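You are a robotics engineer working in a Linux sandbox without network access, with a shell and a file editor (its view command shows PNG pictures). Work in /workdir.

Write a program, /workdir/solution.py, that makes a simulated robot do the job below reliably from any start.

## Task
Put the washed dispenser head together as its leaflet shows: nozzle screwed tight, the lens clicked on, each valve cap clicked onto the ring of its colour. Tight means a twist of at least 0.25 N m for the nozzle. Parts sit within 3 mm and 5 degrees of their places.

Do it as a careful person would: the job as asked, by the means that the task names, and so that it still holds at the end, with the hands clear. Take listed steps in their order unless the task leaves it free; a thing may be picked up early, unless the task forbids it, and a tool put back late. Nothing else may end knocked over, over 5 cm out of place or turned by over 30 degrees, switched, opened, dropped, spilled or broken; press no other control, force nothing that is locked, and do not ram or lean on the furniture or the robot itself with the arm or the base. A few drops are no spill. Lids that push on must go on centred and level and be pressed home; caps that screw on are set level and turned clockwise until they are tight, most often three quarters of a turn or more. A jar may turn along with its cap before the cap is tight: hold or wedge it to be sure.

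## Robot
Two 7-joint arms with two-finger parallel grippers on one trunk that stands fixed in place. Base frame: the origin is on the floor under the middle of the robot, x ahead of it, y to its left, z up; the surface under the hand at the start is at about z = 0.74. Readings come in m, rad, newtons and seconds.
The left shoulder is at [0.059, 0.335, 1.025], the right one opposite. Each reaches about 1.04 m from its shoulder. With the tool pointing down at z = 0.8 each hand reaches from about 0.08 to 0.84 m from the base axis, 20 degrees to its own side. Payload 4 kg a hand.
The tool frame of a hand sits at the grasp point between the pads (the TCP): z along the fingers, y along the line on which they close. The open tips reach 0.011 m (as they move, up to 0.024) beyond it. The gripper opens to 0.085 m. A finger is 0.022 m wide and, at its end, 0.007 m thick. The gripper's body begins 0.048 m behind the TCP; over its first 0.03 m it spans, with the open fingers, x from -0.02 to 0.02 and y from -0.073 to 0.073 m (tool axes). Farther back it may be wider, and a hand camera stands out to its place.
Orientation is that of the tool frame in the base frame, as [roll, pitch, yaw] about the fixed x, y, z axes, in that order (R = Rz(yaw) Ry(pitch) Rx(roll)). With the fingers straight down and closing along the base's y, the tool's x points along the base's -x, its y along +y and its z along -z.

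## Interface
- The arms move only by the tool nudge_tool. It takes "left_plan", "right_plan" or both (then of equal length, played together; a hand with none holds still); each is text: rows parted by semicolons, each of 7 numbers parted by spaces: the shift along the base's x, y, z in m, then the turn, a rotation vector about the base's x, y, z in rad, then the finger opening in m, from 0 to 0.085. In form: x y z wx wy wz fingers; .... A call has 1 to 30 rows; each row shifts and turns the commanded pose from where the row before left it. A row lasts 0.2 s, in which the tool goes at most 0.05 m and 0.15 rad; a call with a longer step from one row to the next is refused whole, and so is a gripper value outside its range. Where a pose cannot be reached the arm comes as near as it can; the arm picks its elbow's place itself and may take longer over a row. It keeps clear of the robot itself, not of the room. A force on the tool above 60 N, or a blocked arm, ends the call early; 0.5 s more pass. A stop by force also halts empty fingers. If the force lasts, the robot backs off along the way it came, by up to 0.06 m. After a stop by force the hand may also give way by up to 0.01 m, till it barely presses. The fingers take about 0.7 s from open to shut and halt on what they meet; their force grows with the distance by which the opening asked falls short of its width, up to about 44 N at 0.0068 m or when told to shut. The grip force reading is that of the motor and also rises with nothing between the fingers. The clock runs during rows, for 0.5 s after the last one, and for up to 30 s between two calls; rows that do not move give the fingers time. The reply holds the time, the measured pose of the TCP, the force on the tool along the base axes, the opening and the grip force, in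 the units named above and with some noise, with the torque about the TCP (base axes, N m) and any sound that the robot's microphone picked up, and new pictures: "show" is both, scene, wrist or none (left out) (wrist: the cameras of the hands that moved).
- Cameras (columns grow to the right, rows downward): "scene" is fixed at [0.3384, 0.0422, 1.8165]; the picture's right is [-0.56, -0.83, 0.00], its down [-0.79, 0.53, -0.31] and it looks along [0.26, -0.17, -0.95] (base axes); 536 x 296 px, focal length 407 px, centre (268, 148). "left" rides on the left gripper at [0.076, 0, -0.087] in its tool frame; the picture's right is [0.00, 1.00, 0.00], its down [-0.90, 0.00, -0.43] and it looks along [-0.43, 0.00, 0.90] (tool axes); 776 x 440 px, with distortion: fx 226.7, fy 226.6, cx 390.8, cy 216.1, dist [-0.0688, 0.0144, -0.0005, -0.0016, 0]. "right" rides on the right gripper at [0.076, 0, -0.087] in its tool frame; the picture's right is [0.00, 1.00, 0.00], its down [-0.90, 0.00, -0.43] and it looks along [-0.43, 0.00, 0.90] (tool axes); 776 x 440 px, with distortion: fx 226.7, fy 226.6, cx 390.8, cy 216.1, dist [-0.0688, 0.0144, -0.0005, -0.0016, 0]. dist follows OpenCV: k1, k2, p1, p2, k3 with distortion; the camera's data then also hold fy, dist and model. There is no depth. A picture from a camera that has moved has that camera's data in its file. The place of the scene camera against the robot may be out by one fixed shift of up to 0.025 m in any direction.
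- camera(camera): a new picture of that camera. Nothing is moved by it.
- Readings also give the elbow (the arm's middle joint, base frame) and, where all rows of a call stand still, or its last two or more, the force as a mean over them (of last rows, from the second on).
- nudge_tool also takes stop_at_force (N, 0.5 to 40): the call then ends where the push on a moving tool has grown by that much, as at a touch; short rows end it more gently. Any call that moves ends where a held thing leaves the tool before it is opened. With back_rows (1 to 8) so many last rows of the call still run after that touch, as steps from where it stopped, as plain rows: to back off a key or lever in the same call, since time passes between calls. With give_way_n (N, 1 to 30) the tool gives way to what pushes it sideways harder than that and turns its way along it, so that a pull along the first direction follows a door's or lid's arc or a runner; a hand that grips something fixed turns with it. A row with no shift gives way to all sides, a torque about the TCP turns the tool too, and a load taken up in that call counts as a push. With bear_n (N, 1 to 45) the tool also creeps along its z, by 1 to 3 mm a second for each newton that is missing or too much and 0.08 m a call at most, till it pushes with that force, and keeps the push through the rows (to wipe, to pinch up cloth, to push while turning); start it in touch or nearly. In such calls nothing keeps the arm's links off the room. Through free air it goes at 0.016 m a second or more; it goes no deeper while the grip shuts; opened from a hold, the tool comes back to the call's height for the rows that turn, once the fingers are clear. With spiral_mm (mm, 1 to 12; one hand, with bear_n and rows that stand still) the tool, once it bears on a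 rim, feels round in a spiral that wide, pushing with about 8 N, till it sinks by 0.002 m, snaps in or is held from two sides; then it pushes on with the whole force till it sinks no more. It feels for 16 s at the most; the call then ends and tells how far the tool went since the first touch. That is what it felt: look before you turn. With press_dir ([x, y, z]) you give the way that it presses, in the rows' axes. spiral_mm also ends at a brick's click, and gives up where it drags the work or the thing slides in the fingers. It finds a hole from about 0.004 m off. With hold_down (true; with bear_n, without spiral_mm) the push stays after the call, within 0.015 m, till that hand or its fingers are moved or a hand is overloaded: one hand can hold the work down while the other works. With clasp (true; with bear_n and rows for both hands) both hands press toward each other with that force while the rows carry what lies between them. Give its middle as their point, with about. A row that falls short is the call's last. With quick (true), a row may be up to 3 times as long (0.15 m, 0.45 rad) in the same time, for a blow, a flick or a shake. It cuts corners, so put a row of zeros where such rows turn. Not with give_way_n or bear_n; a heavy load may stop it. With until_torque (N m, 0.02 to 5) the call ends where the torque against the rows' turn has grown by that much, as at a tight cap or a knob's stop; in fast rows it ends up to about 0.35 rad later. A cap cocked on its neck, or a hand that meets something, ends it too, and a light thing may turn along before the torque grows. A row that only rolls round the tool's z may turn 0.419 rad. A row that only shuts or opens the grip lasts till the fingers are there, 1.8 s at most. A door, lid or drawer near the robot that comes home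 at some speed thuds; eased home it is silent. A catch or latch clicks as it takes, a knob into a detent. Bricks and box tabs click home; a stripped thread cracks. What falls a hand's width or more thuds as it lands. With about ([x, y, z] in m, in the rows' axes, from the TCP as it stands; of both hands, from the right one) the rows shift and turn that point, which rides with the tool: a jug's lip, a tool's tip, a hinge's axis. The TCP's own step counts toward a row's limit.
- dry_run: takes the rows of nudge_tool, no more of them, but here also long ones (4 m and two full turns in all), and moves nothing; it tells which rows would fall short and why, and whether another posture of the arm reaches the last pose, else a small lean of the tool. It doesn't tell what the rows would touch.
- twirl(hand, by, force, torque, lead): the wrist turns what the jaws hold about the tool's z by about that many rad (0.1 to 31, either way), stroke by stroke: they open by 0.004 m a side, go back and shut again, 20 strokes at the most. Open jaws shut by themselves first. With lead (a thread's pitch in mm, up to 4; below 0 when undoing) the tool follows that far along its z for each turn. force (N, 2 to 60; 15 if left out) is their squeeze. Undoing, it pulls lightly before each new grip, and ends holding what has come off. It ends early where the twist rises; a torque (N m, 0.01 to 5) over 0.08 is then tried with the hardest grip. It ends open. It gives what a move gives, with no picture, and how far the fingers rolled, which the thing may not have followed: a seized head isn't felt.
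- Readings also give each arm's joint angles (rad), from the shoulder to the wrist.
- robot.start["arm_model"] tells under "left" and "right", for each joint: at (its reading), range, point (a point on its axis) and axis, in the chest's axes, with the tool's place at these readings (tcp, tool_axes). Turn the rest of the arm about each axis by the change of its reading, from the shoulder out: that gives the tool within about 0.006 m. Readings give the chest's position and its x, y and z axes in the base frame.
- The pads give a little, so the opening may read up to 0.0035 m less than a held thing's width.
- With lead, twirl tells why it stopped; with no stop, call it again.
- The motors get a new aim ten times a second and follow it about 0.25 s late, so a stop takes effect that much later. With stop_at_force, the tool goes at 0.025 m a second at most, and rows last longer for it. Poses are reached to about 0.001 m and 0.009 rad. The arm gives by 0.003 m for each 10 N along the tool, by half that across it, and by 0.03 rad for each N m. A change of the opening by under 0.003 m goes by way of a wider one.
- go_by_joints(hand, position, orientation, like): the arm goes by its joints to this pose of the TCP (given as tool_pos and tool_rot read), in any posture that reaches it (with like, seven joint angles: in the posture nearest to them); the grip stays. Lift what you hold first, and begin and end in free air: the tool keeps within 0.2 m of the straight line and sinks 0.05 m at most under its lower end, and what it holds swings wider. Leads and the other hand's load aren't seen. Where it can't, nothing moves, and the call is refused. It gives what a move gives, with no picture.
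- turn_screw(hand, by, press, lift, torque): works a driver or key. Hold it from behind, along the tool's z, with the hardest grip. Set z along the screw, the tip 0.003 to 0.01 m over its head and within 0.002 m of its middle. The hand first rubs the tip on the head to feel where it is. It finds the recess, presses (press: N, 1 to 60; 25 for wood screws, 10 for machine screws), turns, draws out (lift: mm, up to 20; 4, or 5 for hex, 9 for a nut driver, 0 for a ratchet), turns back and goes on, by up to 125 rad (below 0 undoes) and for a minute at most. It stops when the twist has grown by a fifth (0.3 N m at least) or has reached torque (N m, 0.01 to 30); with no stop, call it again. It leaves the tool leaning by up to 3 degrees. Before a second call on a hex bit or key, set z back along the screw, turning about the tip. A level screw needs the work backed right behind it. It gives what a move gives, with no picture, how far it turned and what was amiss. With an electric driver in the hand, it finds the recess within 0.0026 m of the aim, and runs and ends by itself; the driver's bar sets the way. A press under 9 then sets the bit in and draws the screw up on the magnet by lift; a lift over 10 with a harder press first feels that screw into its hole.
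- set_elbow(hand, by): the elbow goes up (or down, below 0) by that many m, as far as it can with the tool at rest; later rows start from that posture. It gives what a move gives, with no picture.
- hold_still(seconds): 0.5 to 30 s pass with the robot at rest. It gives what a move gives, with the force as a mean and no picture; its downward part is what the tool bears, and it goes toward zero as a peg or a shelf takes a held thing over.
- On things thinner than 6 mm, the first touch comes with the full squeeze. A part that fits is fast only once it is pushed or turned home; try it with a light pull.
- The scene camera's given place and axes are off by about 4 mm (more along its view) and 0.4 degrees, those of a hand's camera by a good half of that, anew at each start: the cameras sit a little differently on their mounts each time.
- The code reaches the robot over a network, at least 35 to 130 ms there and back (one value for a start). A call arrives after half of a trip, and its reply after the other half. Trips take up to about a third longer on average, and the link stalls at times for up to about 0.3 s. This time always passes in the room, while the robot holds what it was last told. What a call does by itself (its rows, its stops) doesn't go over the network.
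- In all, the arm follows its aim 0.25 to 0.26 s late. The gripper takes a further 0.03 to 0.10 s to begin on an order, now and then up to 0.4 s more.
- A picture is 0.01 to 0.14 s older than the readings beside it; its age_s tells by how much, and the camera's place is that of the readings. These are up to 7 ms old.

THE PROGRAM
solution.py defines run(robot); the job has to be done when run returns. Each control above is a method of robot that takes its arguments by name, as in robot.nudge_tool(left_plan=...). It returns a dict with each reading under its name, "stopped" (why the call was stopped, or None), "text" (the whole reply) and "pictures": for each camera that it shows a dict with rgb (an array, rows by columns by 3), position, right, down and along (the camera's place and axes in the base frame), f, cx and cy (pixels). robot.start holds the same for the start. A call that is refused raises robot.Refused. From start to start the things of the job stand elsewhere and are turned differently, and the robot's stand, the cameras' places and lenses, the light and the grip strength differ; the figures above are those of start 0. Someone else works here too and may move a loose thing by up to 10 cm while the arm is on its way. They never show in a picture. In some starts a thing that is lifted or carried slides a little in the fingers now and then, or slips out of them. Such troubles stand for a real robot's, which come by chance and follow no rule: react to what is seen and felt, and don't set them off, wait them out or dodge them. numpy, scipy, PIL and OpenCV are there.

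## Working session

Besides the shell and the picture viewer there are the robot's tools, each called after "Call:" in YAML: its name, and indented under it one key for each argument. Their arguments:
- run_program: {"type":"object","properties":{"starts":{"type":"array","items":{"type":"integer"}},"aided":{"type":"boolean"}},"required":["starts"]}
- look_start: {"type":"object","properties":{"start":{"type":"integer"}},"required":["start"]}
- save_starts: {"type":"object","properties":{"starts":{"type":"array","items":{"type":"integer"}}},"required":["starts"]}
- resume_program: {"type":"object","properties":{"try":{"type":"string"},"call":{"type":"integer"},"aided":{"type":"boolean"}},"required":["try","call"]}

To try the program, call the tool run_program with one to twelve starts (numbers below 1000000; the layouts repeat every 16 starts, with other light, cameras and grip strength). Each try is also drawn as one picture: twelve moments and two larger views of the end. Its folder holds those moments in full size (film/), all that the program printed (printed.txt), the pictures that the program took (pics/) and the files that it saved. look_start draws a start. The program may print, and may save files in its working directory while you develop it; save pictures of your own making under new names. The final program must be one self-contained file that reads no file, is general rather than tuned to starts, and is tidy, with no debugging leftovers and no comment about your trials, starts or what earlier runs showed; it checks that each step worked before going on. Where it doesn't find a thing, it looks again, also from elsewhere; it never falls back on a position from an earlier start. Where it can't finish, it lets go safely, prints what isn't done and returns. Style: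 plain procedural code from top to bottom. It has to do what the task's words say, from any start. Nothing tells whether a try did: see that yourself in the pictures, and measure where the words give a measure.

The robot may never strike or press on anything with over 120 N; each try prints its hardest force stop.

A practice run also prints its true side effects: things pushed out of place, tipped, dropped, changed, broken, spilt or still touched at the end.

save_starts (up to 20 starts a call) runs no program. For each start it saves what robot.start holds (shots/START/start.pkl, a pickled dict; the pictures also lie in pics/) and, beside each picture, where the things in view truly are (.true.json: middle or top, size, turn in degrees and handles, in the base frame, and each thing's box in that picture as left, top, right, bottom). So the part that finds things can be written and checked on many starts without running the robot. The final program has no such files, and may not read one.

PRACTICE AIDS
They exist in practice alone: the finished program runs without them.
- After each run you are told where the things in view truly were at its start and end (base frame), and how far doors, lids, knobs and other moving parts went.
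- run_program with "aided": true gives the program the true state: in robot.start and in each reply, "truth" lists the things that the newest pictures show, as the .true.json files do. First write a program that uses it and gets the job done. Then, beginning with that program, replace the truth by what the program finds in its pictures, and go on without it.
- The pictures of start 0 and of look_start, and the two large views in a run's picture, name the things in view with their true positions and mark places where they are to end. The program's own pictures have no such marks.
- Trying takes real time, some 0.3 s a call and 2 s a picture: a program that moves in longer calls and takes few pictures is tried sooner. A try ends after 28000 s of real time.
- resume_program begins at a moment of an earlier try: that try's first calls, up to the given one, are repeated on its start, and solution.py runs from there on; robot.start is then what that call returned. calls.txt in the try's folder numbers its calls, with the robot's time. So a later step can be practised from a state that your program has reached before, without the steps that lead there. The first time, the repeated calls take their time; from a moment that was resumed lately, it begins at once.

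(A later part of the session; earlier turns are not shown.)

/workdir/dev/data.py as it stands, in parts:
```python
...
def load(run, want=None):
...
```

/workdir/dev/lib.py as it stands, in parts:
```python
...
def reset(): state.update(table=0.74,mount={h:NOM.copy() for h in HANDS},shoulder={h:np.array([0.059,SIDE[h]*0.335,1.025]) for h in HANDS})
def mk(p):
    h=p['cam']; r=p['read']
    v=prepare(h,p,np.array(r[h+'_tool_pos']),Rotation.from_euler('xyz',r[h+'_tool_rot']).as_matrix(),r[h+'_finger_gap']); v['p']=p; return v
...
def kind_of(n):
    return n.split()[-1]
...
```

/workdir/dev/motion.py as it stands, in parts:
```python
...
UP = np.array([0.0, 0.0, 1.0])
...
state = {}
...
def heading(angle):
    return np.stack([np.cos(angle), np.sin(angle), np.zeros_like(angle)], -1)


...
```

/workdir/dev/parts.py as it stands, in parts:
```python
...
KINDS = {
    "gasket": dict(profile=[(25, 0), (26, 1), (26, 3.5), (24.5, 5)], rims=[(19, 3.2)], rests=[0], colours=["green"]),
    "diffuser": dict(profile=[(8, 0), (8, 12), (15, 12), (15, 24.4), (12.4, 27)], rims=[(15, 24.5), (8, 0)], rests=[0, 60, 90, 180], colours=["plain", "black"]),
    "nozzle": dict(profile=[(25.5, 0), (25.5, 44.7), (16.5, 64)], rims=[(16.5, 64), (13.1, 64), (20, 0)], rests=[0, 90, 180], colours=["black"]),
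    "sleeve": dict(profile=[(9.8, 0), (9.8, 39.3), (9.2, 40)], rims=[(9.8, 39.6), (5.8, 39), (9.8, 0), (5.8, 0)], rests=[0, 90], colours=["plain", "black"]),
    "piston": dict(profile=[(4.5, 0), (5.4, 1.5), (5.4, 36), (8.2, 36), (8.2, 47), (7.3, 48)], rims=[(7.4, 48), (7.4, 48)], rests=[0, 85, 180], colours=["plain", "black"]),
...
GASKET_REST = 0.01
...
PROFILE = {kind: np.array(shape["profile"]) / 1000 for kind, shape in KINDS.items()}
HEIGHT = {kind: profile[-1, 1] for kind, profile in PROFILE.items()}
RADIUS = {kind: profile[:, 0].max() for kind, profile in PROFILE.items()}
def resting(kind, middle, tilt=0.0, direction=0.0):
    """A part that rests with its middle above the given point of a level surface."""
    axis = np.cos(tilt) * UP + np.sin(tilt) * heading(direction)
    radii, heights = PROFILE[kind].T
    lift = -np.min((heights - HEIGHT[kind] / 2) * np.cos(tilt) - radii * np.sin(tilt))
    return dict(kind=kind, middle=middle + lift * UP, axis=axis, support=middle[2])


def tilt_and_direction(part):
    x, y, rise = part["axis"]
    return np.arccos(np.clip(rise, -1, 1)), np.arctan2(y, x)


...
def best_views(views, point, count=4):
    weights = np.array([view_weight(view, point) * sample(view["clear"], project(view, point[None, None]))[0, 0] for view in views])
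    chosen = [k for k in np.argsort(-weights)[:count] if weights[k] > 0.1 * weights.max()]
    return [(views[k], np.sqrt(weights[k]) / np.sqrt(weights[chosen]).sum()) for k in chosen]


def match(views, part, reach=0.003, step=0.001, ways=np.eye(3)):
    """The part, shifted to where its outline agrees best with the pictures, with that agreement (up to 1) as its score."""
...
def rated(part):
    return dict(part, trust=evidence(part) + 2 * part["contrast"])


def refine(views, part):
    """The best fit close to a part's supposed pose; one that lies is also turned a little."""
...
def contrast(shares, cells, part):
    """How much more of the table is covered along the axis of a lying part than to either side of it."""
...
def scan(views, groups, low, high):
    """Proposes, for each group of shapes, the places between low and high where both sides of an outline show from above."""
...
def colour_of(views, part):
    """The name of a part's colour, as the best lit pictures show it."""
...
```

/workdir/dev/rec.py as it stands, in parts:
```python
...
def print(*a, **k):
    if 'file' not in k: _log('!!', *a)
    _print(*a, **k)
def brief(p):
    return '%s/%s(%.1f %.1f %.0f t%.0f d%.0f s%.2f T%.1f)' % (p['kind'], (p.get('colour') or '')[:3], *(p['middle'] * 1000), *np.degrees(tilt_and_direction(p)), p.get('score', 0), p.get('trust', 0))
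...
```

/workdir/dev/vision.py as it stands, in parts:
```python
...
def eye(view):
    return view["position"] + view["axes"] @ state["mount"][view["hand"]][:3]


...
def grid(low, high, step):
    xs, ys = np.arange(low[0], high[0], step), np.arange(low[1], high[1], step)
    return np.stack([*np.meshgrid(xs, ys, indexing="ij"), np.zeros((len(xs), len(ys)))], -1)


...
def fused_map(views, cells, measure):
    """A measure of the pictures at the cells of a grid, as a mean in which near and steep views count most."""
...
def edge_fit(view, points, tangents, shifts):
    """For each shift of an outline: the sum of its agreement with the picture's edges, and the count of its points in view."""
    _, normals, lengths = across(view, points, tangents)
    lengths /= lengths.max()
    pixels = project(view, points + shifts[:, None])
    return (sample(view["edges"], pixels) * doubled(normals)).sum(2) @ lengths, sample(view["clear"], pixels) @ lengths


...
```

View /workdir/v/a.png

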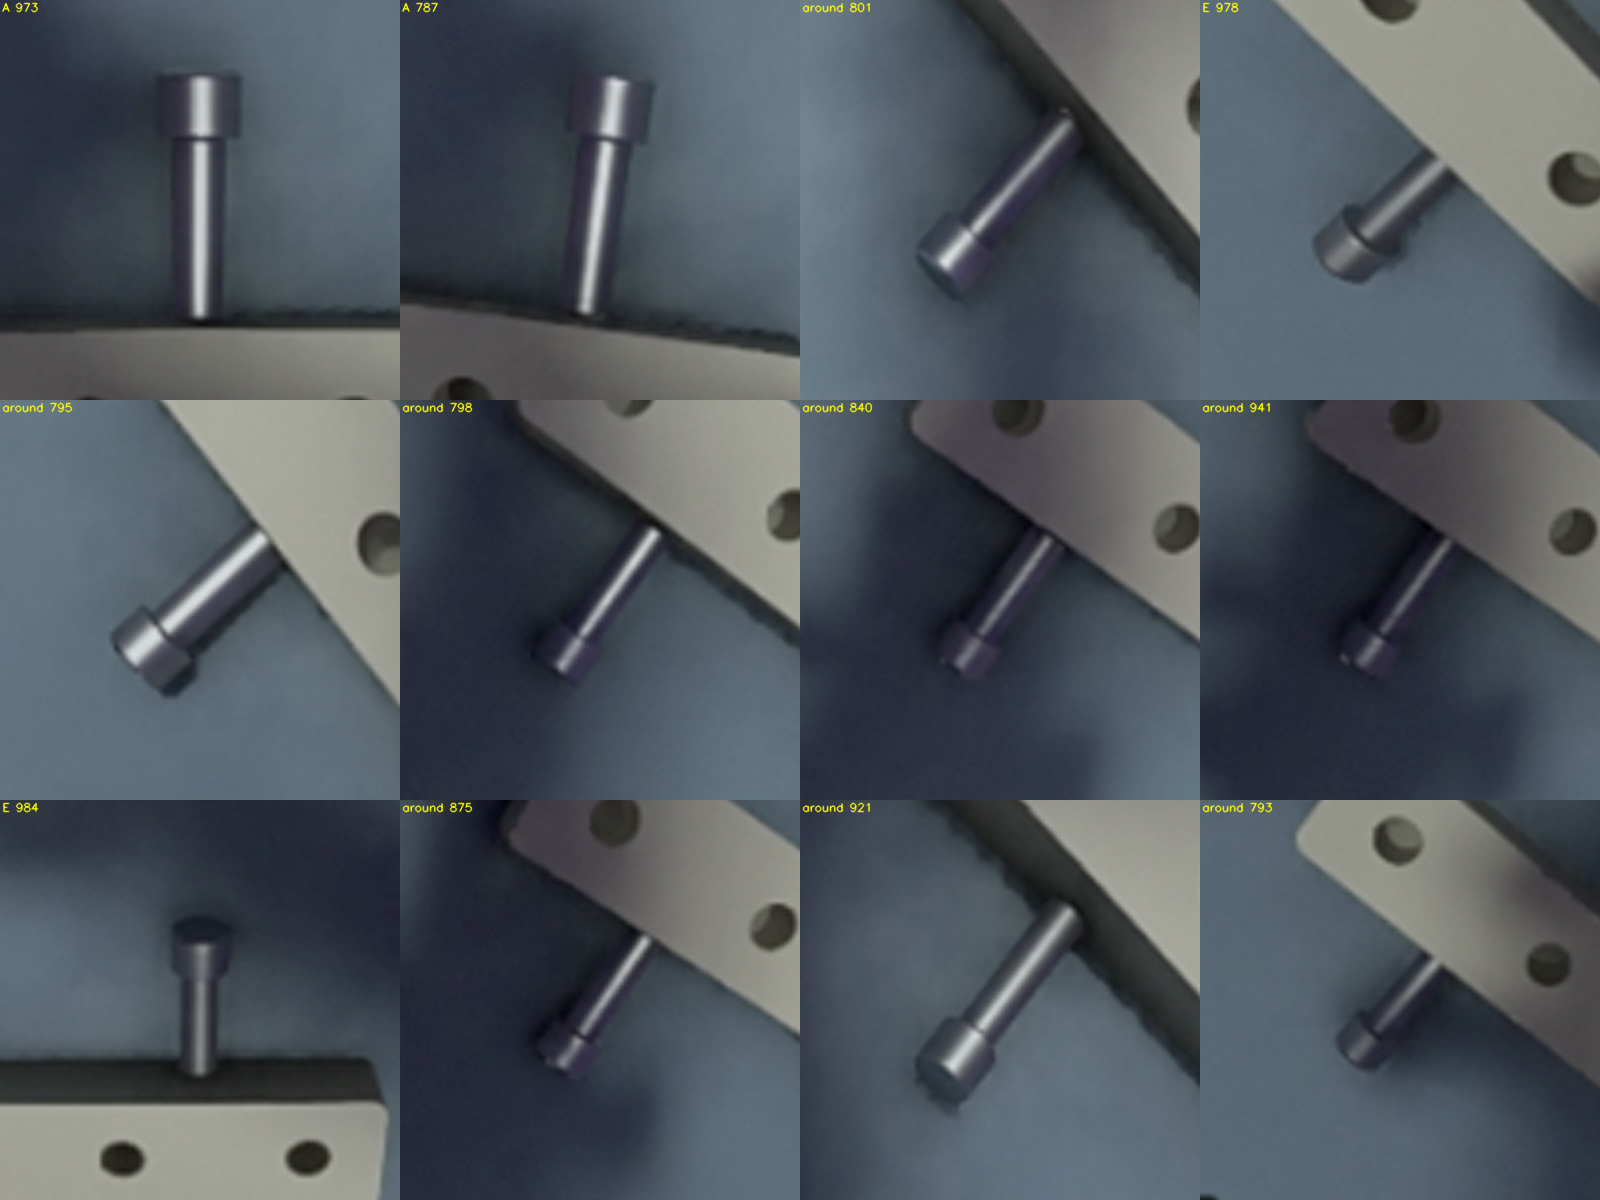

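```bash
cd /workdir/dev; ls ../runs/*/pics.rec | sed 's/.*runs.//; s/.pics.rec//' | tr '\n' ' '; echo; cat > t44.py <<'E'
# list episodes (runs of survey/around pictures) with parts that do not stand
import pickle,glob,numpy as np
KN=('gasket','diffuser','nozzle','sleeve','piston','cap','lens')
eps=[]
for f in sorted(glob.glob('/workdir/runs/01[2-9]*/pics.rec')):
    run=f.split('/')[-2]; Q=[]
    with open(f,'rb') as h:
        while True:
            try: q=pickle.load(h)
            except EOFError: break
            q.pop('png'); q['i']=len(Q); Q.append(q)
    k=0
    while k<len(Q):
        tag=Q[k]['tag']; j=k
        while j<len(Q) and Q[j]['tag']==tag and (tag!='around' or j<k+4): j+=1
        if tag in('survey','around'):
            T={}
            for q in Q[k:j]:
                for t in q['truth'] or []:
                    if t['name'].split()[-1] in KN: T[(t['name'],round(t['centre'][0],2),round(t['centre'][1],2))]=t
            odd=[t for t in T.values() if t.get('tilt',0)>10]
            nxt=[q for q in Q[j:] if q['tag']=='A']
            st=(nxt[0] if k<10 and nxt else Q[k])['state']
            eps.append(dict(run=run,tag=tag,idx=list(range(k,j)),truth=list(T.values()),state=st,t=Q[k]['read']['t'],odd=odd))
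            if odd: print(run,tag,j-k,round(Q[k]['read']['t']),[(t['name'].split()[-1],*t['centre'],t['tilt']) for t in odd])
        k=j
pickle.dump(eps,open('eps.pkl','wb')); print(len(eps))
E
python t44.py | cut -c1-150; for f in ../runs/01[56]*/log.txt; do python - $f <<'E'
import sys,re
m=0;n=0
for l in open(sys.argv[1]):
    b=re.findall(r'\[([-\d. ]+)\]',l)
    if ' c' in l[:12] and len(b)>=3:
        q=[x for x in b if len(x.split())==7]
        if q:
            q=list(map(float,q[0].split())); m=max(m,abs(q[4])); n+=abs(q[4])>2
print(sys.argv[1].split('/')[2],m,n,end='; ')
E
done
```

```text
009_start0 009_start1 009_start11 009_start2 010_start1 011_start0 011_start11 011_start2 012_start19 012_start20 012_start21 012_start22 012_start23 012_start24 012_start25 012_start26 012_start28 012_start29 012_start30 012_start31 013_start19 013_start22 013_start29 013_start31 013_start32 013_start33 013_start34 013_start37 013_start41 013_start43 013_start44 013_start46 014_start19 014_start29 014_start37 014_start43 014_start51 014_start52 014_start54 014_start55 014_start56 014_start58 014_start59 014_start61 015_start19 015_start64 015_start65 015_start66 015_start67 015_start68 015_start69 015_start70 015_start71 015_start72 015_start73 015_start74 016_start19 016_start32 016_start51 016_start67 016_start71 016_start75 016_start76 016_start77 016_start78 016_start79 
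012_start28 around 4 603 [('piston', 0.474, 0.128, 0.748, 85)]
012_start28 around 4 702 [('piston', 0.474, 0.128, 0.748, 85)]
013_start32 around 4 943 [('cap', 0.526, -0.237, 0.754, 90)]
013_start43 survey 16 11 [('piston', 0.549, 0.31, 0.747, 85)]
013_start43 around 4 785 [('piston', 0.42, 0.158, 0.747, 85)]
013_start43 around 4 831 [('piston', 0.42, 0.158, 0.747, 85)]
013_start43 survey 16 846 [('piston', 0.42, 0.158, 0.747, 85)]
013_start43 around 4 922 [('piston', 0.42, 0.158, 0.747, 85)]
013_start43 survey 16 943 [('piston', 0.42, 0.158, 0.747, 85)]
013_start43 around 4 1016 [('piston', 0.42, 0.158, 0.747, 85)]
013_start43 around 4 1040 [('piston', 0.42, 0.158, 0.747, 85)]
013_start43 around 4 1059 [('piston', 0.42, 0.158, 0.747, 85)]
013_start43 survey 16 1074 [('piston', 0.42, 0.158, 0.747, 85)]
013_start43 around 4 1150 [('piston', 0.42, 0.158, 0.747, 85)]
013_start43 around 4 1201 [('piston', 0.42, 0.158, 0.747, 85)]
013_start43 around 4 1219 [('piston', 0.42, 0.158, 0.747, 85)]
013_start43 survey 16 1232 [('piston', 0.42, 0.158, 0.747, 85)]
013_start43 around 4 1309 [('piston', 0.42, 0.158, 0.747, 85)]
013_start43 around 4 1341 [('piston', 0.42, 0.158, 0.747, 85)]
013_start43 around 4 1356 [('piston', 0.42, 0.158, 0.747, 85)]
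013_start43 around 4 1381 [('piston', 0.42, 0.158, 0.747, 85)]
013_start43 survey 3 1395 [('piston', 0.42, 0.158, 0.747, 85)]
014_start43 survey 16 12 [('piston', 0.549, 0.31, 0.747, 85)]
014_start51 around 4 626 [('piston', 0.596, 0.117, 0.748, 85)]
014_start51 around 4 674 [('piston', 0.596, 0.117, 0.748, 85), ('piston', 0.794, -0.071, 0.748, 85)]
014_start51 survey 16 864 [('piston', 0.794, -0.071, 0.748, 85)]
014_start51 around 4 967 [('piston', 0.81, 0.015, 0.748, 85)]
014_start59 survey 16 18 [('piston', 0.549, 0.31, 0.747, 85)]
014_start59 around 4 255 [('piston', 0.549, 0.31, 0.747, 85)]
014_start59 around 4 282 [('piston', 0.549, 0.31, 0.747, 85)]
015_start19 around 4 866 [('cap', 0.699, -0.364, 0.754, 90)]
015_start19 survey 16 881 [('cap', 0.699, -0.364, 0.754, 90)]
015_start71 around 4 661 [('piston', 0.503, 0.03, 0.754, 69)]
015_start71 around 4 775 [('piston', 0.503, 0.03, 0.754, 69)]
015_start71 around 4 804 [('piston', 0.503, 0.03, 0.754, 69)]
015_start71 around 4 830 [('piston', 0.503, 0.03, 0.754, 69)]
015_start71 around 4 846 [('piston', 0.503, 0.03, 0.754, 69)]
015_start71 around 4 878 [('piston', 0.503, 0.03, 0.754, 69)]
015_start71 survey 16 893 [('piston', 0.503, 0.03, 0.754, 69)]
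015_start71 around 4 960 [('piston', 0.503, 0.03, 0.754, 69)]
015_start71 around 4 983 [('piston', 0.503, 0.03, 0.754, 69)]
015_start71 around 4 1000 [('piston', 0.503, 0.03, 0.754, 69)]
015_start71 survey 16 1012 [('piston', 0.503, 0.03, 0.754, 69)]
015_start71 around 4 1080 [('piston', 0.503, 0.03, 0.754, 69)]
015_start71 around 4 1121 [('piston', 0.503, 0.03, 0.754, 69)]
015_start71 around 4 1136 [('piston', 0.503, 0.03, 0.754, 69)]
015_start71 survey 16 1150 [('piston', 0.503, 0.03, 0.754, 69)]
015_start71 around 4 1217 [('piston', 0.503, 0.03, 0.754, 69)]
015_start71 around 4 1264 [('piston', 0.503, 0.03, 0.754, 69)]
015_start71 survey 16 1279 [('piston', 0.503, 0.03, 0.754, 69)]
015_start71 around 4 1340 [('piston', 0.503, 0.03, 0.754, 69)]
015_start71 around 4 1378 [('piston', 0.551, 0.027, 0.753, 69)]
015_start71 around 4 1408 [('piston', 0.551, 0.027, 0.753, 69)]
015_start71 around 4 1438 [('piston', 0.551, 0.027, 0.753, 69)]
015_start71 around 4 1468 [('piston', 0.551, 0.027, 0.753, 69)]
016_start19 around 4 283 [('nozzle', 0.781, -0.17, 0.766, 90)]
016_start19 around 4 387 [('sleeve', 0.464, 0.015, 0.761, 11), ('nozzle', 0.461, -0.025, 0.766, 90)]
016_start32 around 4 742 [('piston', 0.656, 0.174, 0.761, 42)]
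016_start32 survey 18 801 [('piston', 0.656, 0.174, 0.761, 42)]
016_start32 around 4 893 [('piston', 0.656, 0.174, 0.761, 42)]
016_start32 around 4 924 [('piston', 0.656, 0.174, 0.761, 42)]
016_start32 around 4 939 [('piston', 0.656, 0.174, 0.761, 42)]
016_start32 survey 18 953 [('piston', 0.656, 0.174, 0.761, 42)]
016_start32 around 4 1046 [('piston', 0.656, 0.174, 0.761, 42)]
016_start32 around 4 1082 [('piston', 0.656, 0.174, 0.761, 42)]
016_start32 around 4 1097 [('piston', 0.656, 0.174, 0.761, 42)]
016_start32 survey 18 1110 [('piston', 0.656, 0.174, 0.761, 42)]
016_start32 around 4 1204 [('piston', 0.656, 0.174, 0.761, 42)]
016_start32 around 4 1232 [('piston', 0.656, 0.174, 0.761, 42)]
016_start32 around 4 1300 [('piston', 0.656, 0.174, 0.761, 42)]
016_start32 around 4 1320 [('piston', 0.656, 0.174, 0.761, 42)]
016_start32 survey 18 1333 [('piston', 0.656, 0.174, 0.761, 42)]
016_start32 around 4 1421 [('piston', 0.656, 0.174, 0.761, 42)]
016_start32 around 4 1453 [('piston', 0.656, 0.174, 0.761, 42)]
016_start32 around 4 1476 [('piston', 0.656, 0.174, 0.761, 42)]
016_start32 around 4 1506 [('piston', 0.656, 0.174, 0.761, 42)]
016_start32 around 4 1521 [('piston', 0.656, 0.174, 0.761, 42)]
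016_start32 survey 18 1534 [('piston', 0.656, 0.174, 0.761, 42)]
016_start32 around 4 1628 [('piston', 0.656, 0.174, 0.761, 42)]
016_start75 survey 18 12 [('piston', 0.549, 0.31, 0.747, 85)]
016_start75 around 4 234 [('piston', 0.549, 0.31, 0.747, 85)]
016_start75 around 4 766 [('piston', 0.549, 0.31, 0.747, 85)]
016_start75 around 4 793 [('piston', 0.549, 0.31, 0.747, 85)]
016_start75 around 4 837 [('piston', 0.549, 0.31, 0.747, 85)]
016_start75 around 4 854 [('piston', 0.549, 0.31, 0.747, 85)]
016_start75 around 4 871 [('piston', 0.549, 0.31, 0.747, 85)]
016_start75 around 4 916 [('piston', 0.549, 0.31, 0.747, 85)]
016_start75 around 4 939 [('piston', 0.549, 0.31, 0.747, 85)]
016_start75 around 4 955 [('piston', 0.549, 0.31, 0.747, 85)]
016_start77 around 4 269 [('nozzle', 0.77, -0.278, 0.766, 90)]
179
015_start19 1.2 0; 015_start64 0.8 0; 015_start65 0.9 0; 015_start66 0.9 0; 015_start67 0.9 0; 015_start68 0.9 0; 015_start69 0.9 0; 015_start70 1.0 0; 015_start71 0.9 0; 015_start72 0.9 0; 015_start73 0.8 0; 015_start74 0.9 0; 016_start19 1.6 0; 016_start32 0.9 0; 016_start51 0.9 0; 016_start67 0.9 0; 016_start71 0.9 0; 016_start75 2.9 148; 016_start76 0.8 0; 016_start77 1.5 0; 016_start78 1.0 0; 016_start79 0.8 0; 
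```

```bash
cd /workdir/dev; cat > t45.py <<'E'
# candidates of chosen episodes -> cand/*.pkl
from lib import *
import os,collections
eps=pickle.load(open('eps.pkl','rb')); os.makedirs('cand',exist_ok=True)
def views_of(e):
    reset(); state.update({k:e['state'][k] for k in('head','table','mount')})
    return [mk(p) for p in load(e['run'],lambda q:q['i'] in e['idx'])]
def chosen():
    cnt=collections.Counter(); out=[]
    for n,e in enumerate(eps):
        if e['tag']=='survey' and len(e['idx'])<16 or e['run']<'013' and not e['odd']: continue
        key=(e['run'],e['tag'],tuple(e['odd'][0]['centre']) if e['odd'] else None)
        cnt[key]+=1
        if e['odd'] and cnt[key]<=(3 if e['tag']=='survey' else 8) or not e['odd'] and e['run']>'015' and cnt[key]<=1: out.append(n)
    return out
if __name__=='__main__':
  for n in chosen()[int(sys.argv[1])::2]:
    e=eps[n]; V=views_of(e)
    if e['tag']=='survey': low,high=np.array((0.26,-0.64)),np.array((0.9,0.64))
    else:
        c=np.mean([eye(v)[:2] for v in V],0)+(0.03,0); low,high=c-0.14,c+0.14
    kinds=list(KINDS) if e['t']<30 else list(dict.fromkeys(k for k,_ in e['state']['to do']))
    groups=[]; support=state['table']
    for kind in kinds:
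        for tilt in np.radians(KINDS[kind]["rests"]+([40,135] if kind=='piston' else [45] if kind=='sleeve' else [])):
            directions = np.radians(np.arange(0, 180 if kind in ("sleeve", "cap") and tilt>1.5 else 360, 9)) if np.sin(tilt) > 0.1 else [0.0]
            groups.append([resting(kind, support * UP, tilt, direction) for direction in directions])
    if "gasket" in kinds: groups.append([resting("gasket", (support + GASKET_REST) * UP)])
    t0=time.time(); C=[]
    for p in scan(V,groups,low,high):
        colour=colour_of(V,p)
        if colour in KINDS[p['kind']]['colours']: C.append(rated(dict(refine(V,p),colour=colour)))
    pickle.dump((C,low,high),open(f'cand/{n}.pkl','wb')); print(n,e['run'],e['tag'],len(C),round(time.time()-t0),flush=True)
E
export OMP_NUM_THREADS=1; (python t45.py 0 > c0.log 2>&1 &) ; timeout 570 python t45.py 1 > c1.log 2>&1; tail -n 3 c0.log c1.log; ls cand | wc -l; python -c "
import t45; print(len(t45.chosen()))"
```

```text
==> c0.log <==
127 015_start71 around 50 6
129 015_start71 around 50 6
131 015_start73 survey 105 40

==> c1.log <==
144 016_start32 around 45 5
146 016_start32 around 44 6
148 016_start32 around 46 5
64
90
```

```bash
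cd /workdir/dev; sed -i "s/^    e=eps\[n\]; V=views_of(e)/    if os.path.exists(f'cand\/{n}.pkl'): continue\n    e=eps[n]; V=views_of(e)/" t45.py; export OMP_NUM_THREADS=1; timeout 570 python t45.py 1 > c1.log 2>&1; sleep 20; tail -n 2 c0.log c1.log; ls cand | wc -l; pgrep -f t45
```

```text
==> c0.log <==
164 016_start75 survey 107 40
166 016_start75 around 50 4

==> c1.log <==
176 016_start77 around 61 7
178 016_start79 survey 102 42
85
4715
```

```bash
cd /workdir/dev; cat > t46.py <<'E'
# features of the candidates
from t45 import *
def lines_fit(V,part,us,vs,lift):
    """mean agreement of edges parallel to the axis, on lines along it"""
    tot=cnt=1e-9
    for v,w in best_views(V,part['middle']):
        ray=eye(v)-part['middle']; side=np.cross(part['axis'],ray); side/=np.linalg.norm(side)
        pts=(part['middle']+us[:,None,None]*part['axis']+vs[None,:,None]*side).reshape(-1,3)
        a,l=edge_fit(v,pts,np.tile(part['axis'],(len(pts),1)),np.zeros((1,3)))
        tot+=w*a[0]; cnt+=w*l[0]
    return tot/cnt
def feats(V,p):
    H,R=HEIGHT[p['kind']],RADIUS[p['kind']]; r=PROFILE[p['kind']][2 if p['kind']=='piston' else 0,0]
    f=dict(score=p['score'],size=p['size'],contrast=p['contrast'],trust=p['trust'])
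    d=heading(tilt_and_direction(p)[1])
    for name,s,ax in (('sh1',1.0,d),('sh5',0.5,d),('ax1',1.0,p['axis']),('ax5',.5,p['axis'])):
        f[name]=max(match(V,dict(p,middle=p['middle']+w*s*H*ax),0.001,0.001)['score'] for w in(-1,1))
    us=np.linspace(-.45,.45,16)*H
    f['in']=lines_fit(V,p,us,np.linspace(-1,1,9)*r,0)
    f['fl']=sorted(lines_fit(V,p,us,w*(R+np.array([.003,.005,.007])),0) for w in(-1,1))
    f['end']=sorted(lines_fit(V,p,w*(H/2+np.linspace(.003,.012,5)),np.linspace(-1,1,9)*r,0) for w in(-1,1))
    f['pv']=[match([v],p,0,0.001)['score'] for v,_ in best_views(V,p['middle'])]
    return f
def label(e,p):
    for t in e['truth']:
        if kind_of(t['name'])==p['kind'] and np.linalg.norm(t['centre']-p['middle'])<0.007 and (abs(t['tilt']-np.degrees(tilt_and_direction(p)[0]))<25 or p['kind'] in('cap','sleeve')): return 1,t
    if any(np.linalg.norm((t['centre']-p['middle'])[:2])<0.022+RADIUS[kind_of(t['name'])] for t in e['truth']): return -1,None
    return 0,None
if __name__=='__main__':
    out=[]
    for n in chosen()[int(sys.argv[1])::2]:
        e=eps[n]; V=views_of(e); C,low,high=pickle.load(open(f'cand/{n}.pkl','rb'))
        for p in C:
            l,t=label(e,p)
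            if p['trust']>0.5 or l==1: out.append(dict(n=n,label=l,part=p,**feats(V,p)))
    pickle.dump(out,open(f'feat{sys.argv[1]}.pkl','wb'))
E
export OMP_NUM_THREADS=1; while pgrep -f t45.py >/dev/null; do sleep 5; done; ls cand | wc -l; (python t46.py 0 > c0.log 2>&1 &) ; time timeout 500 python t46.py 1 ; sleep 15; ls feat*; cat c0.log
```

```text
90
feat1.pkl
real	4m15.635s
user	3m50.268s
sys	0m10.092s
```

```bash
cd /workdir/dev; while pgrep -f t46.py >/dev/null; do sleep 3; done; cat > t47.py <<'E'
from t45 import *
F=pickle.load(open('feat0.pkl','rb'))+pickle.load(open('feat1.pkl','rb'))
def row(f): 
    e=eps[f['n']]; return '%3d %s %s %-52s n%3.0f c%.2f sh %.2f %.2f ax %.2f %.2f in %.2f fl %.2f %.2f end %.2f %.2f pv %s'%(f['n'],e['run'][1:3]+'_'+e['run'][9:],e['tag'][0],brief(f['part']),f['size'],f['contrast'],f['sh1'],f['sh5'],f['ax1'],f['ax5'],f['in'],*f['fl'],*f['end'],' '.join('%.0f'%(100*x) for x in f['pv']))
if __name__=='__main__':
    ly=[f for f in F if np.sin(tilt_and_direction(f['part'])[0])>0.1]
    print('TRUE lying')
    seen={}
    for f in sorted([f for f in ly if f['label']==1],key=lambda f:-f['score']): seen.setdefault((f['n'],tuple(np.round(f['part']['middle'][:2]*10))),f)
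    for k in sorted(seen):
        if eps[k[0]]['odd'] and min(np.linalg.norm(t['centre']-seen[k]['part']['middle']) for t in eps[k[0]]['odd'])<0.01: print(row(seen[k]))
    print('FALSE lying')
    for f in sorted([f for f in ly if f['label']==0],key=lambda f:-f['trust'])[:25]: print(row(f))
E
python t47.py
```

```text
TRUE lying
 12 12_28 a piston/pla(476.6 129.3 748 t85 d-143 s0.24 T1.5)     n 83 c0.52 sh 0.02 0.09 ax 0.03 0.08 in 0.20 fl -0.10 -0.07 end -0.22 -0.18 pv 30 29 12
 13 12_28 a piston/pla(474.3 127.2 748 t85 d26 s0.38 T2.9)       n 80 c0.62 sh 0.01 0.10 ax 0.03 0.10 in 0.38 fl -0.09 0.05 end -0.22 -0.19 pv 36 30 47 40
 26 13_32 a cap/yel(526.0 -237.5 754 t90 d0 s0.65 T5.1)          n109 c0.20 sh 0.15 0.01 ax 0.15 0.01 in 0.36 fl 0.07 0.28 end -0.16 -0.06 pv 69 57 62 71
 32 13_43 s piston/pla(549.4 309.7 747 t85 d-17 s0.35 T2.9)      n 85 c0.75 sh 0.02 0.05 ax 0.02 0.04 in 0.37 fl 0.12 0.14 end -0.09 -0.04 pv 42 32 38 25
 33 13_43 a piston/pla(419.5 158.1 747 t85 d-20 s0.50 T4.0)      n 87 c0.59 sh 0.08 0.05 ax 0.06 0.05 in 0.38 fl 0.13 0.24 end -0.06 -0.03 pv 57 49 39 53
 34 13_43 a piston/pla(419.3 158.5 747 t85 d-20 s0.48 T3.7)      n 87 c0.55 sh 0.08 0.07 ax 0.06 0.07 in 0.38 fl 0.14 0.23 end -0.07 -0.04 pv 56 46 38 51
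 35 13_43 s piston/pla(419.5 158.4 747 t85 d-20 s0.49 T3.7)      n 85 c0.53 sh 0.04 0.03 ax 0.05 0.03 in 0.41 fl 0.13 0.18 end -0.14 -0.07 pv 58 49 50 33
 37 13_43 s piston/pla(419.5 158.3 747 t85 d-20 s0.53 T3.9)      n 80 c0.45 sh 0.11 0.08 ax 0.10 0.09 in 0.38 fl 0.12 0.19 end 0.00 0.10 pv 52 60 54 44
 39 13_43 a piston/pla(419.4 158.1 747 t85 d-20 s0.49 T3.9)      n 87 c0.59 sh 0.07 0.09 ax 0.07 0.09 in 0.38 fl 0.17 0.20 end -0.13 0.05 pv 39 48 45 63
 40 13_43 a piston/bla(419.5 158.2 747 t85 d-20 s0.53 T2.5)      n 82 c-0.24 sh 0.03 0.06 ax 0.03 0.05 in 0.33 fl 0.15 0.21 end -0.27 0.01 pv 48 62 53 50
 41 13_43 s piston/pla(419.4 158.3 747 t85 d-20 s0.53 T4.0)      n 82 c0.52 sh 0.03 0.08 ax 0.02 0.09 in 0.37 fl 0.11 0.13 end -0.13 0.06 pv 62 53 41 42
 43 13_43 a piston/pla(419.4 158.1 747 t85 d-20 s0.47 T3.7)      n 87 c0.59 sh 0.07 0.07 ax 0.06 0.07 in 0.38 fl 0.14 0.22 end -0.07 -0.03 pv 57 44 40 45
 74 14_43 s piston/pla(549.6 311.8 748 t85 d-21 s0.35 T2.8)      n 86 c0.69 sh 0.05 0.06 ax 0.05 0.03 in 0.36 fl 0.12 0.17 end -0.06 -0.05 pv 35 32 41 31
 76 14_51 a piston/pla(595.9 116.7 748 t85 d-108 s0.49 T4.1)     n 97 c0.62 sh -0.02 0.08 ax -0.03 0.10 in 0.39 fl 0.02 0.27 end -0.16 -0.13 pv 52 43 51
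 78 14_51 s piston/pla(793.7 -70.2 748 t85 d-24 s0.49 T4.3)      n 73 c0.90 sh -0.02 0.16 ax -0.01 0.10 in 0.36 fl 0.10 0.16 end -0.13 -0.11 pv 52 56 45 33
 79 14_51 a piston/pla(810.6 15.2 748 t85 d128 s0.43 T3.7)       n 86 c0.82 sh 0.06 0.04 ax 0.03 0.03 in 0.41 fl 0.05 0.20 end -0.14 -0.04 pv 39 52 41 35
 86 14_59 s piston/pla(549.7 312.1 747 t85 d-23 s0.36 T3.0)      n 86 c0.75 sh 0.05 0.07 ax 0.05 0.04 in 0.37 fl 0.17 0.17 end -0.08 -0.03 pv 38 36 41 26
 93 15_19 s cap/red(698.2 -363.0 754 t90 d94 s0.62 T5.4)         n 91 c0.74 sh 0.27 0.07 ax 0.27 0.07 in 0.36 fl 0.09 0.16 end -0.11 -0.07 pv 63 57 67
107 15_71 a piston/pla(502.2 28.8 747 t85 d-92 s0.32 T2.1)       n 95 c0.47 sh 0.14 0.01 ax 0.13 0.01 in 0.20 fl 0.04 0.13 end -0.07 0.10 pv 42 28 22
109 15_71 a piston/pla(503.7 28.7 747 t85 d-90 s0.37 T2.6)       n 84 c0.54 sh 0.07 0.08 ax 0.05 0.08 in 0.33 fl 0.03 0.17 end -0.10 -0.10 pv 40 42 40 25
110 15_71 a piston/pla(503.4 28.6 747 t85 d-91 s0.37 T2.7)       n 84 c0.53 sh 0.06 0.06 ax 0.05 0.06 in 0.33 fl 0.03 0.16 end -0.11 -0.07 pv 38 43 46 20
112 15_71 a piston/pla(502.9 28.7 747 t85 d-91 s0.37 T2.7)       n 84 c0.57 sh 0.06 0.05 ax 0.04 0.06 in 0.34 fl 0.03 0.17 end -0.12 -0.10 pv 43 40 41 22
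113 15_71 s piston/pla(504.1 28.6 747 t85 d-88 s0.33 T2.1)       n 88 c0.47 sh 0.01 0.03 ax 0.01 0.02 in 0.29 fl -0.02 0.18 end -0.11 -0.05 pv 35 41 22 34
114 15_71 a piston/pla(503.6 29.1 747 t85 d-89 s0.34 T2.2)       n 92 c0.42 sh 0.03 -0.03 ax 0.04 -0.03 in 0.20 fl -0.01 0.12 end -0.06 -0.02 pv 42 40 16
115 15_71 a piston/bla(503.7 31.6 747 t85 d-89 s0.29 T2.0)       n 99 c0.57 sh 0.03 0.02 ax 0.01 0.03 in 0.16 fl 0.01 0.12 end -0.12 -0.02 pv 41 21 27 21
126 15_71 a piston/pla(549.4 26.2 747 t85 d-108 s0.32 T2.0)      n 87 c0.42 sh 0.04 0.03 ax 0.04 0.04 in 0.34 fl 0.01 0.08 end -0.13 0.04 pv 58 24 31 18
127 15_71 a piston/pla(550.7 25.8 747 t85 d-103 s0.31 T2.0)      n 86 c0.46 sh 0.03 0.05 ax 0.01 0.05 in 0.29 fl -0.01 0.09 end -0.14 -0.06 pv 41 20 40 26
128 15_71 a piston/pla(552.5 25.1 747 t85 d-100 s0.31 T1.9)      n 87 c0.42 sh 0.02 0.05 ax -0.00 0.04 in 0.28 fl 0.03 0.07 end -0.15 -0.13 pv 32 19 33 42
129 15_71 a piston/pla(552.0 25.3 747 t85 d-100 s0.33 T2.2)      n 87 c0.49 sh 0.03 0.06 ax -0.00 0.04 in 0.30 fl -0.00 0.10 end -0.13 -0.13 pv 34 40 20 41
135 16_19 a nozzle/bla(781.3 -170.2 766 t90 d78 s0.70 T6.7)      n149 c0.30 sh 0.06 -0.00 ax 0.06 -0.00 in 0.31 fl 0.13 0.30 end -0.13 -0.10 pv 79 65 75 59
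136 16_19 a nozzle/bla(461.0 -25.0 766 t90 d36 s0.62 T5.7)       n129 c0.45 sh 0.15 0.03 ax 0.15 0.03 in 0.24 fl 0.05 0.12 end -0.14 -0.13 pv 65 62 62 59
138 16_32 a piston/pla(656.3 172.7 761 t40 d168 s0.43 T2.4)      n 97 c0.11 sh 0.04 0.00 ax 0.04 0.06 in 0.11 fl 0.06 0.13 end -0.17 -0.09 pv 34 50 43
164 16_75 s piston/pla(547.8 304.4 748 t85 d168 s0.26 T1.1)      n 88 c0.29 sh 0.08 0.02 ax 0.10 0.04 in 0.30 fl 0.16 0.21 end -0.03 -0.01 pv 22 43 36 5
167 16_75 a piston/pla(551.5 316.3 748 t85 d162 s0.26 T0.8)      n 85 c0.10 sh 0.01 0.09 ax 0.02 0.10 in 0.31 fl 0.06 0.24 end -0.12 -0.09 pv 41 34 23 7
176 16_77 a nozzle/bla(769.9 -277.3 765 t90 d-40 s0.65 T6.7)     n157 c0.54 sh 0.09 0.04 ax 0.09 0.04 in 0.19 fl 0.11 0.16 end -0.23 -0.09 pv 65 67 63 64
FALSE lying
106 15_71 a piston/pla(663.1 -295.4 747 t85 d-165 s0.40 T3.0)    n 85 c0.58 sh 0.07 0.15 ax 0.06 0.14 in 0.38 fl -0.03 0.09 end -0.14 -0.02 pv 42 46 33 39
 41 13_43 s piston/pla(897.0 558.6 747 t85 d-6 s0.47 T2.8)       n 43 c0.51 sh 0.05 0.18 ax 0.17 0.22 in 0.45 fl -0.18 0.38 end 0.44 1.00 pv 52 41
139 16_32 s piston/pla(698.9 -274.1 747 t85 d150 s0.36 T2.7)     n 86 c0.61 sh 0.02 0.15 ax 0.03 0.13 in 0.31 fl 0.09 0.12 end -0.17 -0.11 pv 43 32 32 35
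130 15_72 s piston/bla(904.2 -619.2 747 t85 d8 s0.50 T2.6)       n 47 c0.27 sh 0.18 0.08 ax 0.02 0.13 in 0.57 fl 0.00 0.11 end 0.59 1.00 pv 50
 41 13_43 s piston/pla(892.0 558.7 747 t85 d-6 s0.43 T2.4)       n 48 c0.40 sh 0.06 0.34 ax 0.19 0.24 in 0.45 fl -0.11 0.41 end 0.31 0.48 pv 49 36
103 15_70 s piston/bla(897.1 640.0 762 t40 d89 s0.39 T2.3)       n 91 c0.27 sh 0.18 0.15 ax 0.00 0.06 in 0.24 fl -0.01 0.15 end -0.37 -0.04 pv 39
 78 14_51 s cap/ora(860.0 605.9 754 t90 d141 s0.44 T2.3)         n100 c-0.01 sh 0.24 -0.00 ax 0.24 -0.00 in 0.00 fl -0.23 0.08 end -0.11 -0.02 pv 52 -4
145 16_32 a piston/bla(350.9 -199.8 762 t135 d141 s0.43 T2.3)    n 78 c0.12 sh -0.01 0.03 ax -0.02 0.03 in 0.34 fl -0.14 0.40 end -0.50 -0.40 pv 43
147 16_32 s piston/pla(806.8 96.4 747 t85 d84 s0.35 T2.3)        n 85 c0.46 sh 0.03 0.08 ax 0.03 0.05 in 0.22 fl -0.04 0.29 end -0.18 0.32 pv 39 44 28 19
 35 13_43 s piston/pla(582.8 -146.9 747 t85 d27 s0.32 T2.3)      n 87 c0.57 sh -0.02 0.15 ax -0.01 0.14 in 0.32 fl 0.00 0.14 end -0.13 -0.12 pv 38 29 38 26
164 16_75 s piston/pla(375.6 -151.3 762 t135 d-163 s0.33 T2.2)   n 77 c0.53 sh 0.02 0.02 ax 0.03 0.13 in 0.17 fl -0.01 0.04 end -0.21 -0.09 pv 46 2
176 16_77 a piston/pla(555.7 -271.4 747 t85 d-179 s0.26 T2.2)    n 81 c0.86 sh -0.01 0.13 ax -0.01 0.12 in 0.23 fl -0.06 0.12 end -0.02 0.27 pv 27 27 23
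130 15_72 s piston/pla(907.0 511.7 747 t85 d3 s0.44 T2.2)        n 54 c0.24 sh 0.15 0.43 ax 0.08 0.37 in 0.43 fl -0.15 0.14 end 0.17 0.41 pv 44
165 16_75 a piston/pla(783.8 -97.8 761 t40 d-154 s0.43 T2.1)     n 88 c0.01 sh 0.03 0.02 ax 0.05 0.06 in -0.04 fl -0.05 0.07 end -0.11 -0.06 pv 43 53 33 42
145 16_32 a piston/pla(351.2 -178.1 762 t135 d-134 s0.45 T2.1)   n 78 c-0.04 sh 0.01 -0.08 ax 0.00 0.06 in 0.35 fl -0.16 0.47 end -0.61 -0.35 pv 45
165 16_75 a diffuser/pla(584.2 -20.9 755 t90 d90 s0.22 T2.1)     n 71 c0.99 sh 0.09 0.14 ax 0.09 0.14 in -0.08 fl -0.16 -0.07 end -0.38 -0.05 pv 23 18 28
 32 13_43 s piston/pla(899.9 560.2 747 t85 d3 s0.44 T2.1)        n 47 c0.25 sh 0.24 0.12 ax 0.18 0.12 in 0.42 fl -0.13 0.15 end 0.42 1.00 pv 44
103 15_70 s piston/pla(529.3 -639.9 762 t135 d104 s0.38 T2.1)    n 80 c0.24 sh 0.17 0.11 ax 0.17 0.05 in 0.14 fl -0.07 0.33 end -0.23 0.30 pv 51 36 28
103 15_70 s piston/pla(365.4 -161.8 762 t135 d-168 s0.33 T2.1)   n 68 c0.54 sh 0.02 0.02 ax -0.02 0.15 in 0.16 fl 0.03 0.05 end -0.20 -0.13 pv 49 -0 1
176 16_77 a piston/pla(555.2 -247.2 747 t85 d-172 s0.26 T2.1)    n 81 c0.78 sh 0.00 0.10 ax 0.01 0.10 in 0.23 fl -0.01 0.19 end 0.01 0.21 pv 29 26 22
 39 13_43 a piston/pla(336.4 142.7 762 t135 d136 s0.45 T2.1)     n 80 c-0.09 sh 0.05 0.00 ax 0.02 0.05 in 0.35 fl -0.14 0.39 end -0.47 -0.46 pv 45
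 74 14_43 s piston/pla(895.0 560.6 748 t85 d3 s0.42 T2.1)        n 49 c0.26 sh 0.25 0.25 ax 0.19 0.20 in 0.41 fl -0.03 0.24 end 0.42 1.00 pv 42
 94 15_64 s nozzle/bla(261.1 439.8 766 t90 d-90 s0.37 T2.0)      n148 c-0.00 sh 0.10 0.10 ax 0.10 0.10 in 0.08 fl 0.05 0.09 end -0.02 0.10 pv 37
145 16_32 a piston/bla(348.8 -197.5 761 t40 d136 s0.35 T2.0)     n 90 c0.30 sh 0.02 -0.00 ax -0.02 0.05 in 0.40 fl -0.20 0.45 end -0.45 0.11 pv 34
 79 14_51 a piston/pla(550.3 43.2 748 t85 d88 s0.36 T2.0)        n 77 c0.30 sh 0.08 0.13 ax 0.08 0.13 in 0.11 fl -0.02 0.11 end -0.15 0.16 pv 35 36
```

```bash
cd /workdir/dev; cat > t48.py <<'E'
from t46 import *
from t47 import row
out=[]
for n in chosen()[int(sys.argv[1])::2]:
    e=eps[n]
    odd=[t for t in e['odd'] if 'piston' in t['name']]
    if not odd: continue
    V=views_of(e); C,low,high=pickle.load(open(f'cand/{n}.pkl','rb'))
    for t in odd:
        c=np.array(t['centre'])
        if np.any(c[:2]<low) or np.any(c[:2]>high): continue
        ps=[match(V,dict(resting('piston',c,np.radians(t['tilt']),d),middle=c,support=state['table']),0.002,0.001) for d in np.radians(np.arange(0,360,9))]
        p=refine(V,max(ps,key=evidence))
        inner=grid(low,high,0.0015); shares=fused_map(V,inner+(state['table']+0.009)*UP,cover)[...,0]
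        p['contrast']=contrast(shares,inner,p); p=rated(p); p['colour']=colour_of(V,p)
        f=dict(n=n,label=1,part=p,**feats(V,p)); out.append(f); print(row(f),flush=True)
pickle.dump(out,open(f'true{sys.argv[1]}.pkl','wb'))
E
export OMP_NUM_THREADS=1; (python t48.py 0 > c0.log 2>&1 &) ; python t48.py 1 > c1.log; sleep 10; cat c0.log c1.log | sort -n
```

```text
 12 12_28 a piston/pla(474.1 126.4 748 t85 d28 s0.30 T2.1)       n 81 c0.59 sh 0.04 0.10 ax 0.08 0.09 in 0.20 fl -0.11 -0.08 end -0.28 -0.20 pv 30 36 19
 13 12_28 a piston/pla(474.1 127.0 748 t85 d26 s0.38 T2.9)       n 80 c0.62 sh 0.02 0.11 ax 0.03 0.10 in 0.38 fl -0.09 0.06 end -0.22 -0.19 pv 37 31 47 38
 32 13_43 s piston/pla(549.8 311.4 747 t85 d-21 s0.35 T2.7)      n 86 c0.66 sh 0.06 0.07 ax 0.05 0.05 in 0.36 fl 0.15 0.17 end -0.07 -0.05 pv 36 34 41 27
 33 13_43 a piston/pla(419.5 158.1 747 t85 d-20 s0.50 T4.0)      n 87 c0.62 sh 0.08 0.05 ax 0.06 0.05 in 0.38 fl 0.13 0.24 end -0.06 -0.03 pv 57 49 38 53
 34 13_43 a piston/pla(419.3 158.5 747 t85 d-20 s0.48 T3.8)      n 87 c0.59 sh 0.08 0.07 ax 0.06 0.07 in 0.38 fl 0.14 0.23 end -0.07 -0.04 pv 56 46 37 51
 35 13_43 s piston/pla(419.5 158.4 747 t85 d-19 s0.49 T3.7)      n 84 c0.54 sh 0.04 0.03 ax 0.04 0.03 in 0.41 fl 0.13 0.18 end -0.15 -0.07 pv 56 48 51 35
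 37 13_43 s piston/pla(419.6 158.2 747 t85 d-20 s0.53 T3.6)      n 80 c0.33 sh 0.11 0.08 ax 0.10 0.09 in 0.38 fl 0.12 0.19 end 0.01 0.09 pv 53 59 54 41
 39 13_43 a piston/pla(419.4 158.1 747 t85 d-20 s0.49 T3.9)      n 87 c0.62 sh 0.08 0.09 ax 0.07 0.09 in 0.38 fl 0.17 0.20 end -0.13 0.05 pv 40 47 46 63
 40 13_43 a piston/bla(419.6 158.2 747 t85 d-20 s0.53 T2.5)      n 82 c-0.25 sh 0.03 0.06 ax 0.03 0.05 in 0.33 fl 0.15 0.21 end -0.27 0.01 pv 48 62 53 50
 41 13_43 s piston/pla(419.5 158.3 747 t85 d-20 s0.53 T4.0)      n 82 c0.50 sh 0.03 0.08 ax 0.03 0.09 in 0.37 fl 0.11 0.13 end -0.13 0.06 pv 62 53 44 40
 43 13_43 a piston/pla(419.5 158.1 747 t85 d-20 s0.47 T3.7)      n 87 c0.59 sh 0.07 0.07 ax 0.06 0.07 in 0.38 fl 0.15 0.22 end -0.07 -0.03 pv 58 44 38 45
 74 14_43 s piston/pla(549.3 310.1 747 t85 d-17 s0.37 T3.2)      n 85 c0.82 sh 0.01 0.05 ax 0.02 0.04 in 0.38 fl 0.10 0.16 end -0.10 -0.05 pv 44 33 40 26
 76 14_51 a piston/pla(595.9 116.7 748 t85 d-108 s0.49 T4.3)     n 97 c0.71 sh -0.03 0.09 ax -0.03 0.11 in 0.39 fl 0.02 0.27 end -0.16 -0.12 pv 53 44 50
 78 14_51 s piston/pla(793.5 -70.2 748 t85 d-24 s0.50 T4.4)      n 72 c0.90 sh -0.02 0.15 ax -0.01 0.10 in 0.37 fl 0.11 0.15 end -0.13 -0.11 pv 52 57 45 38
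 79 14_51 a piston/pla(810.2 15.0 748 t85 d127 s0.43 T3.8)       n 86 c0.82 sh 0.06 0.04 ax 0.03 0.03 in 0.40 fl 0.05 0.20 end -0.13 -0.04 pv 39 55 39 35
 86 14_59 s piston/pla(549.2 310.1 747 t85 d-17 s0.36 T3.1)      n 85 c0.81 sh 0.04 0.04 ax 0.03 0.04 in 0.39 fl 0.13 0.16 end -0.11 -0.04 pv 44 30 41 23
107 15_71 a piston/pla(502.7 29.5 754 t69 d-91 s0.55 T4.4)       n 94 c0.47 sh 0.08 -0.00 ax 0.03 0.00 in 0.24 fl 0.02 0.12 end -0.13 -0.12 pv 58 58 48
109 15_71 a piston/pla(503.1 29.8 754 t69 d-91 s0.53 T4.2)       n 90 c0.54 sh 0.03 0.06 ax -0.00 0.06 in 0.36 fl 0.04 0.16 end -0.12 -0.12 pv 55 48 62 45
110 15_71 a piston/pla(503.0 29.9 754 t69 d-91 s0.53 T4.2)       n 90 c0.53 sh 0.05 0.05 ax 0.01 0.05 in 0.35 fl 0.02 0.13 end -0.11 -0.10 pv 56 46 64 45
112 15_71 a piston/pla(502.8 29.9 754 t69 d-92 s0.51 T4.1)       n 90 c0.59 sh 0.04 0.05 ax -0.01 0.05 in 0.34 fl 0.02 0.15 end -0.13 -0.11 pv 53 61 42 45
113 15_71 s piston/pla(502.9 29.6 754 t69 d-91 s0.46 T3.5)       n 93 c0.47 sh 0.05 0.04 ax 0.04 0.04 in 0.35 fl 0.04 0.13 end -0.15 -0.07 pv 41 36 51 58
114 15_71 a piston/pla(503.0 29.9 754 t69 d-91 s0.55 T4.1)       n 89 c0.39 sh 0.04 -0.03 ax -0.03 -0.01 in 0.27 fl 0.07 0.09 end -0.14 -0.11 pv 51 65 44
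117 15_71 s piston/pla(502.7 29.7 754 t69 d-91 s0.43 T3.2)       n 85 c0.54 sh 0.05 0.04 ax 0.03 0.04 in 0.33 fl 0.02 0.14 end -0.14 -0.09 pv 44 41 46 40
121 15_71 s piston/pla(502.8 29.6 754 t69 d-91 s0.42 T3.3)       n 78 c0.68 sh 0.06 0.05 ax 0.02 0.05 in 0.34 fl 0.04 0.14 end -0.16 -0.07 pv 42 48 40 37
126 15_71 a piston/pla(550.4 26.9 753 t69 d-106 s0.49 T3.6)      n 94 c0.39 sh 0.04 0.08 ax -0.02 0.09 in 0.35 fl 0.03 0.03 end -0.19 -0.06 pv 57 43 42 52
127 15_71 a piston/pla(550.4 27.0 753 t69 d-106 s0.47 T3.5)      n 93 c0.45 sh 0.04 0.07 ax 0.00 0.09 in 0.32 fl 0.02 0.06 end -0.19 -0.06 pv 58 42 36 51
128 15_71 a piston/pla(550.4 26.8 753 t69 d-106 s0.46 T3.4)      n 94 c0.47 sh 0.04 0.07 ax -0.01 0.09 in 0.33 fl 0.01 0.05 end -0.20 -0.07 pv 57 41 35 51
129 15_71 a piston/pla(550.4 26.7 753 t69 d-106 s0.48 T3.5)      n 94 c0.41 sh 0.04 0.07 ax -0.03 0.09 in 0.34 fl 0.03 0.05 end -0.19 -0.07 pv 55 45 37 53
138 16_32 a piston/pla(656.2 172.9 761 t42 d167 s0.44 T2.4)      n 96 c0.05 sh 0.04 0.02 ax 0.03 0.06 in 0.11 fl 0.05 0.14 end -0.21 -0.13 pv 34 51 47
139 16_32 s piston/pla(657.0 173.0 761 t42 d168 s0.41 T2.1)      n 96 c0.02 sh 0.00 0.08 ax 0.03 0.05 in 0.14 fl -0.00 0.00 end -0.16 -0.02 pv 31 48 43 44
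143 16_32 s piston/pla(656.5 173.8 761 t42 d170 s0.33 T1.3)      n 91 c0.06 sh 0.03 0.07 ax 0.04 0.09 in 0.13 fl -0.08 0.01 end -0.13 -0.11 pv 41 36 30 18
147 16_32 s piston/pla(656.8 173.4 761 t42 d170 s0.39 T1.8)      n 93 c-0.04 sh 0.03 0.07 ax 0.03 0.06 in 0.11 fl -0.12 -0.00 end -0.13 0.02 pv 49 29 42 33
167 16_75 a piston/pla(549.0 310.0 747 t85 d-17 s0.37 T3.3)      n 87 c0.83 sh 0.02 0.04 ax -0.00 0.03 in 0.38 fl 0.08 0.17 end -0.14 -0.11 pv 49 45 21 34
```

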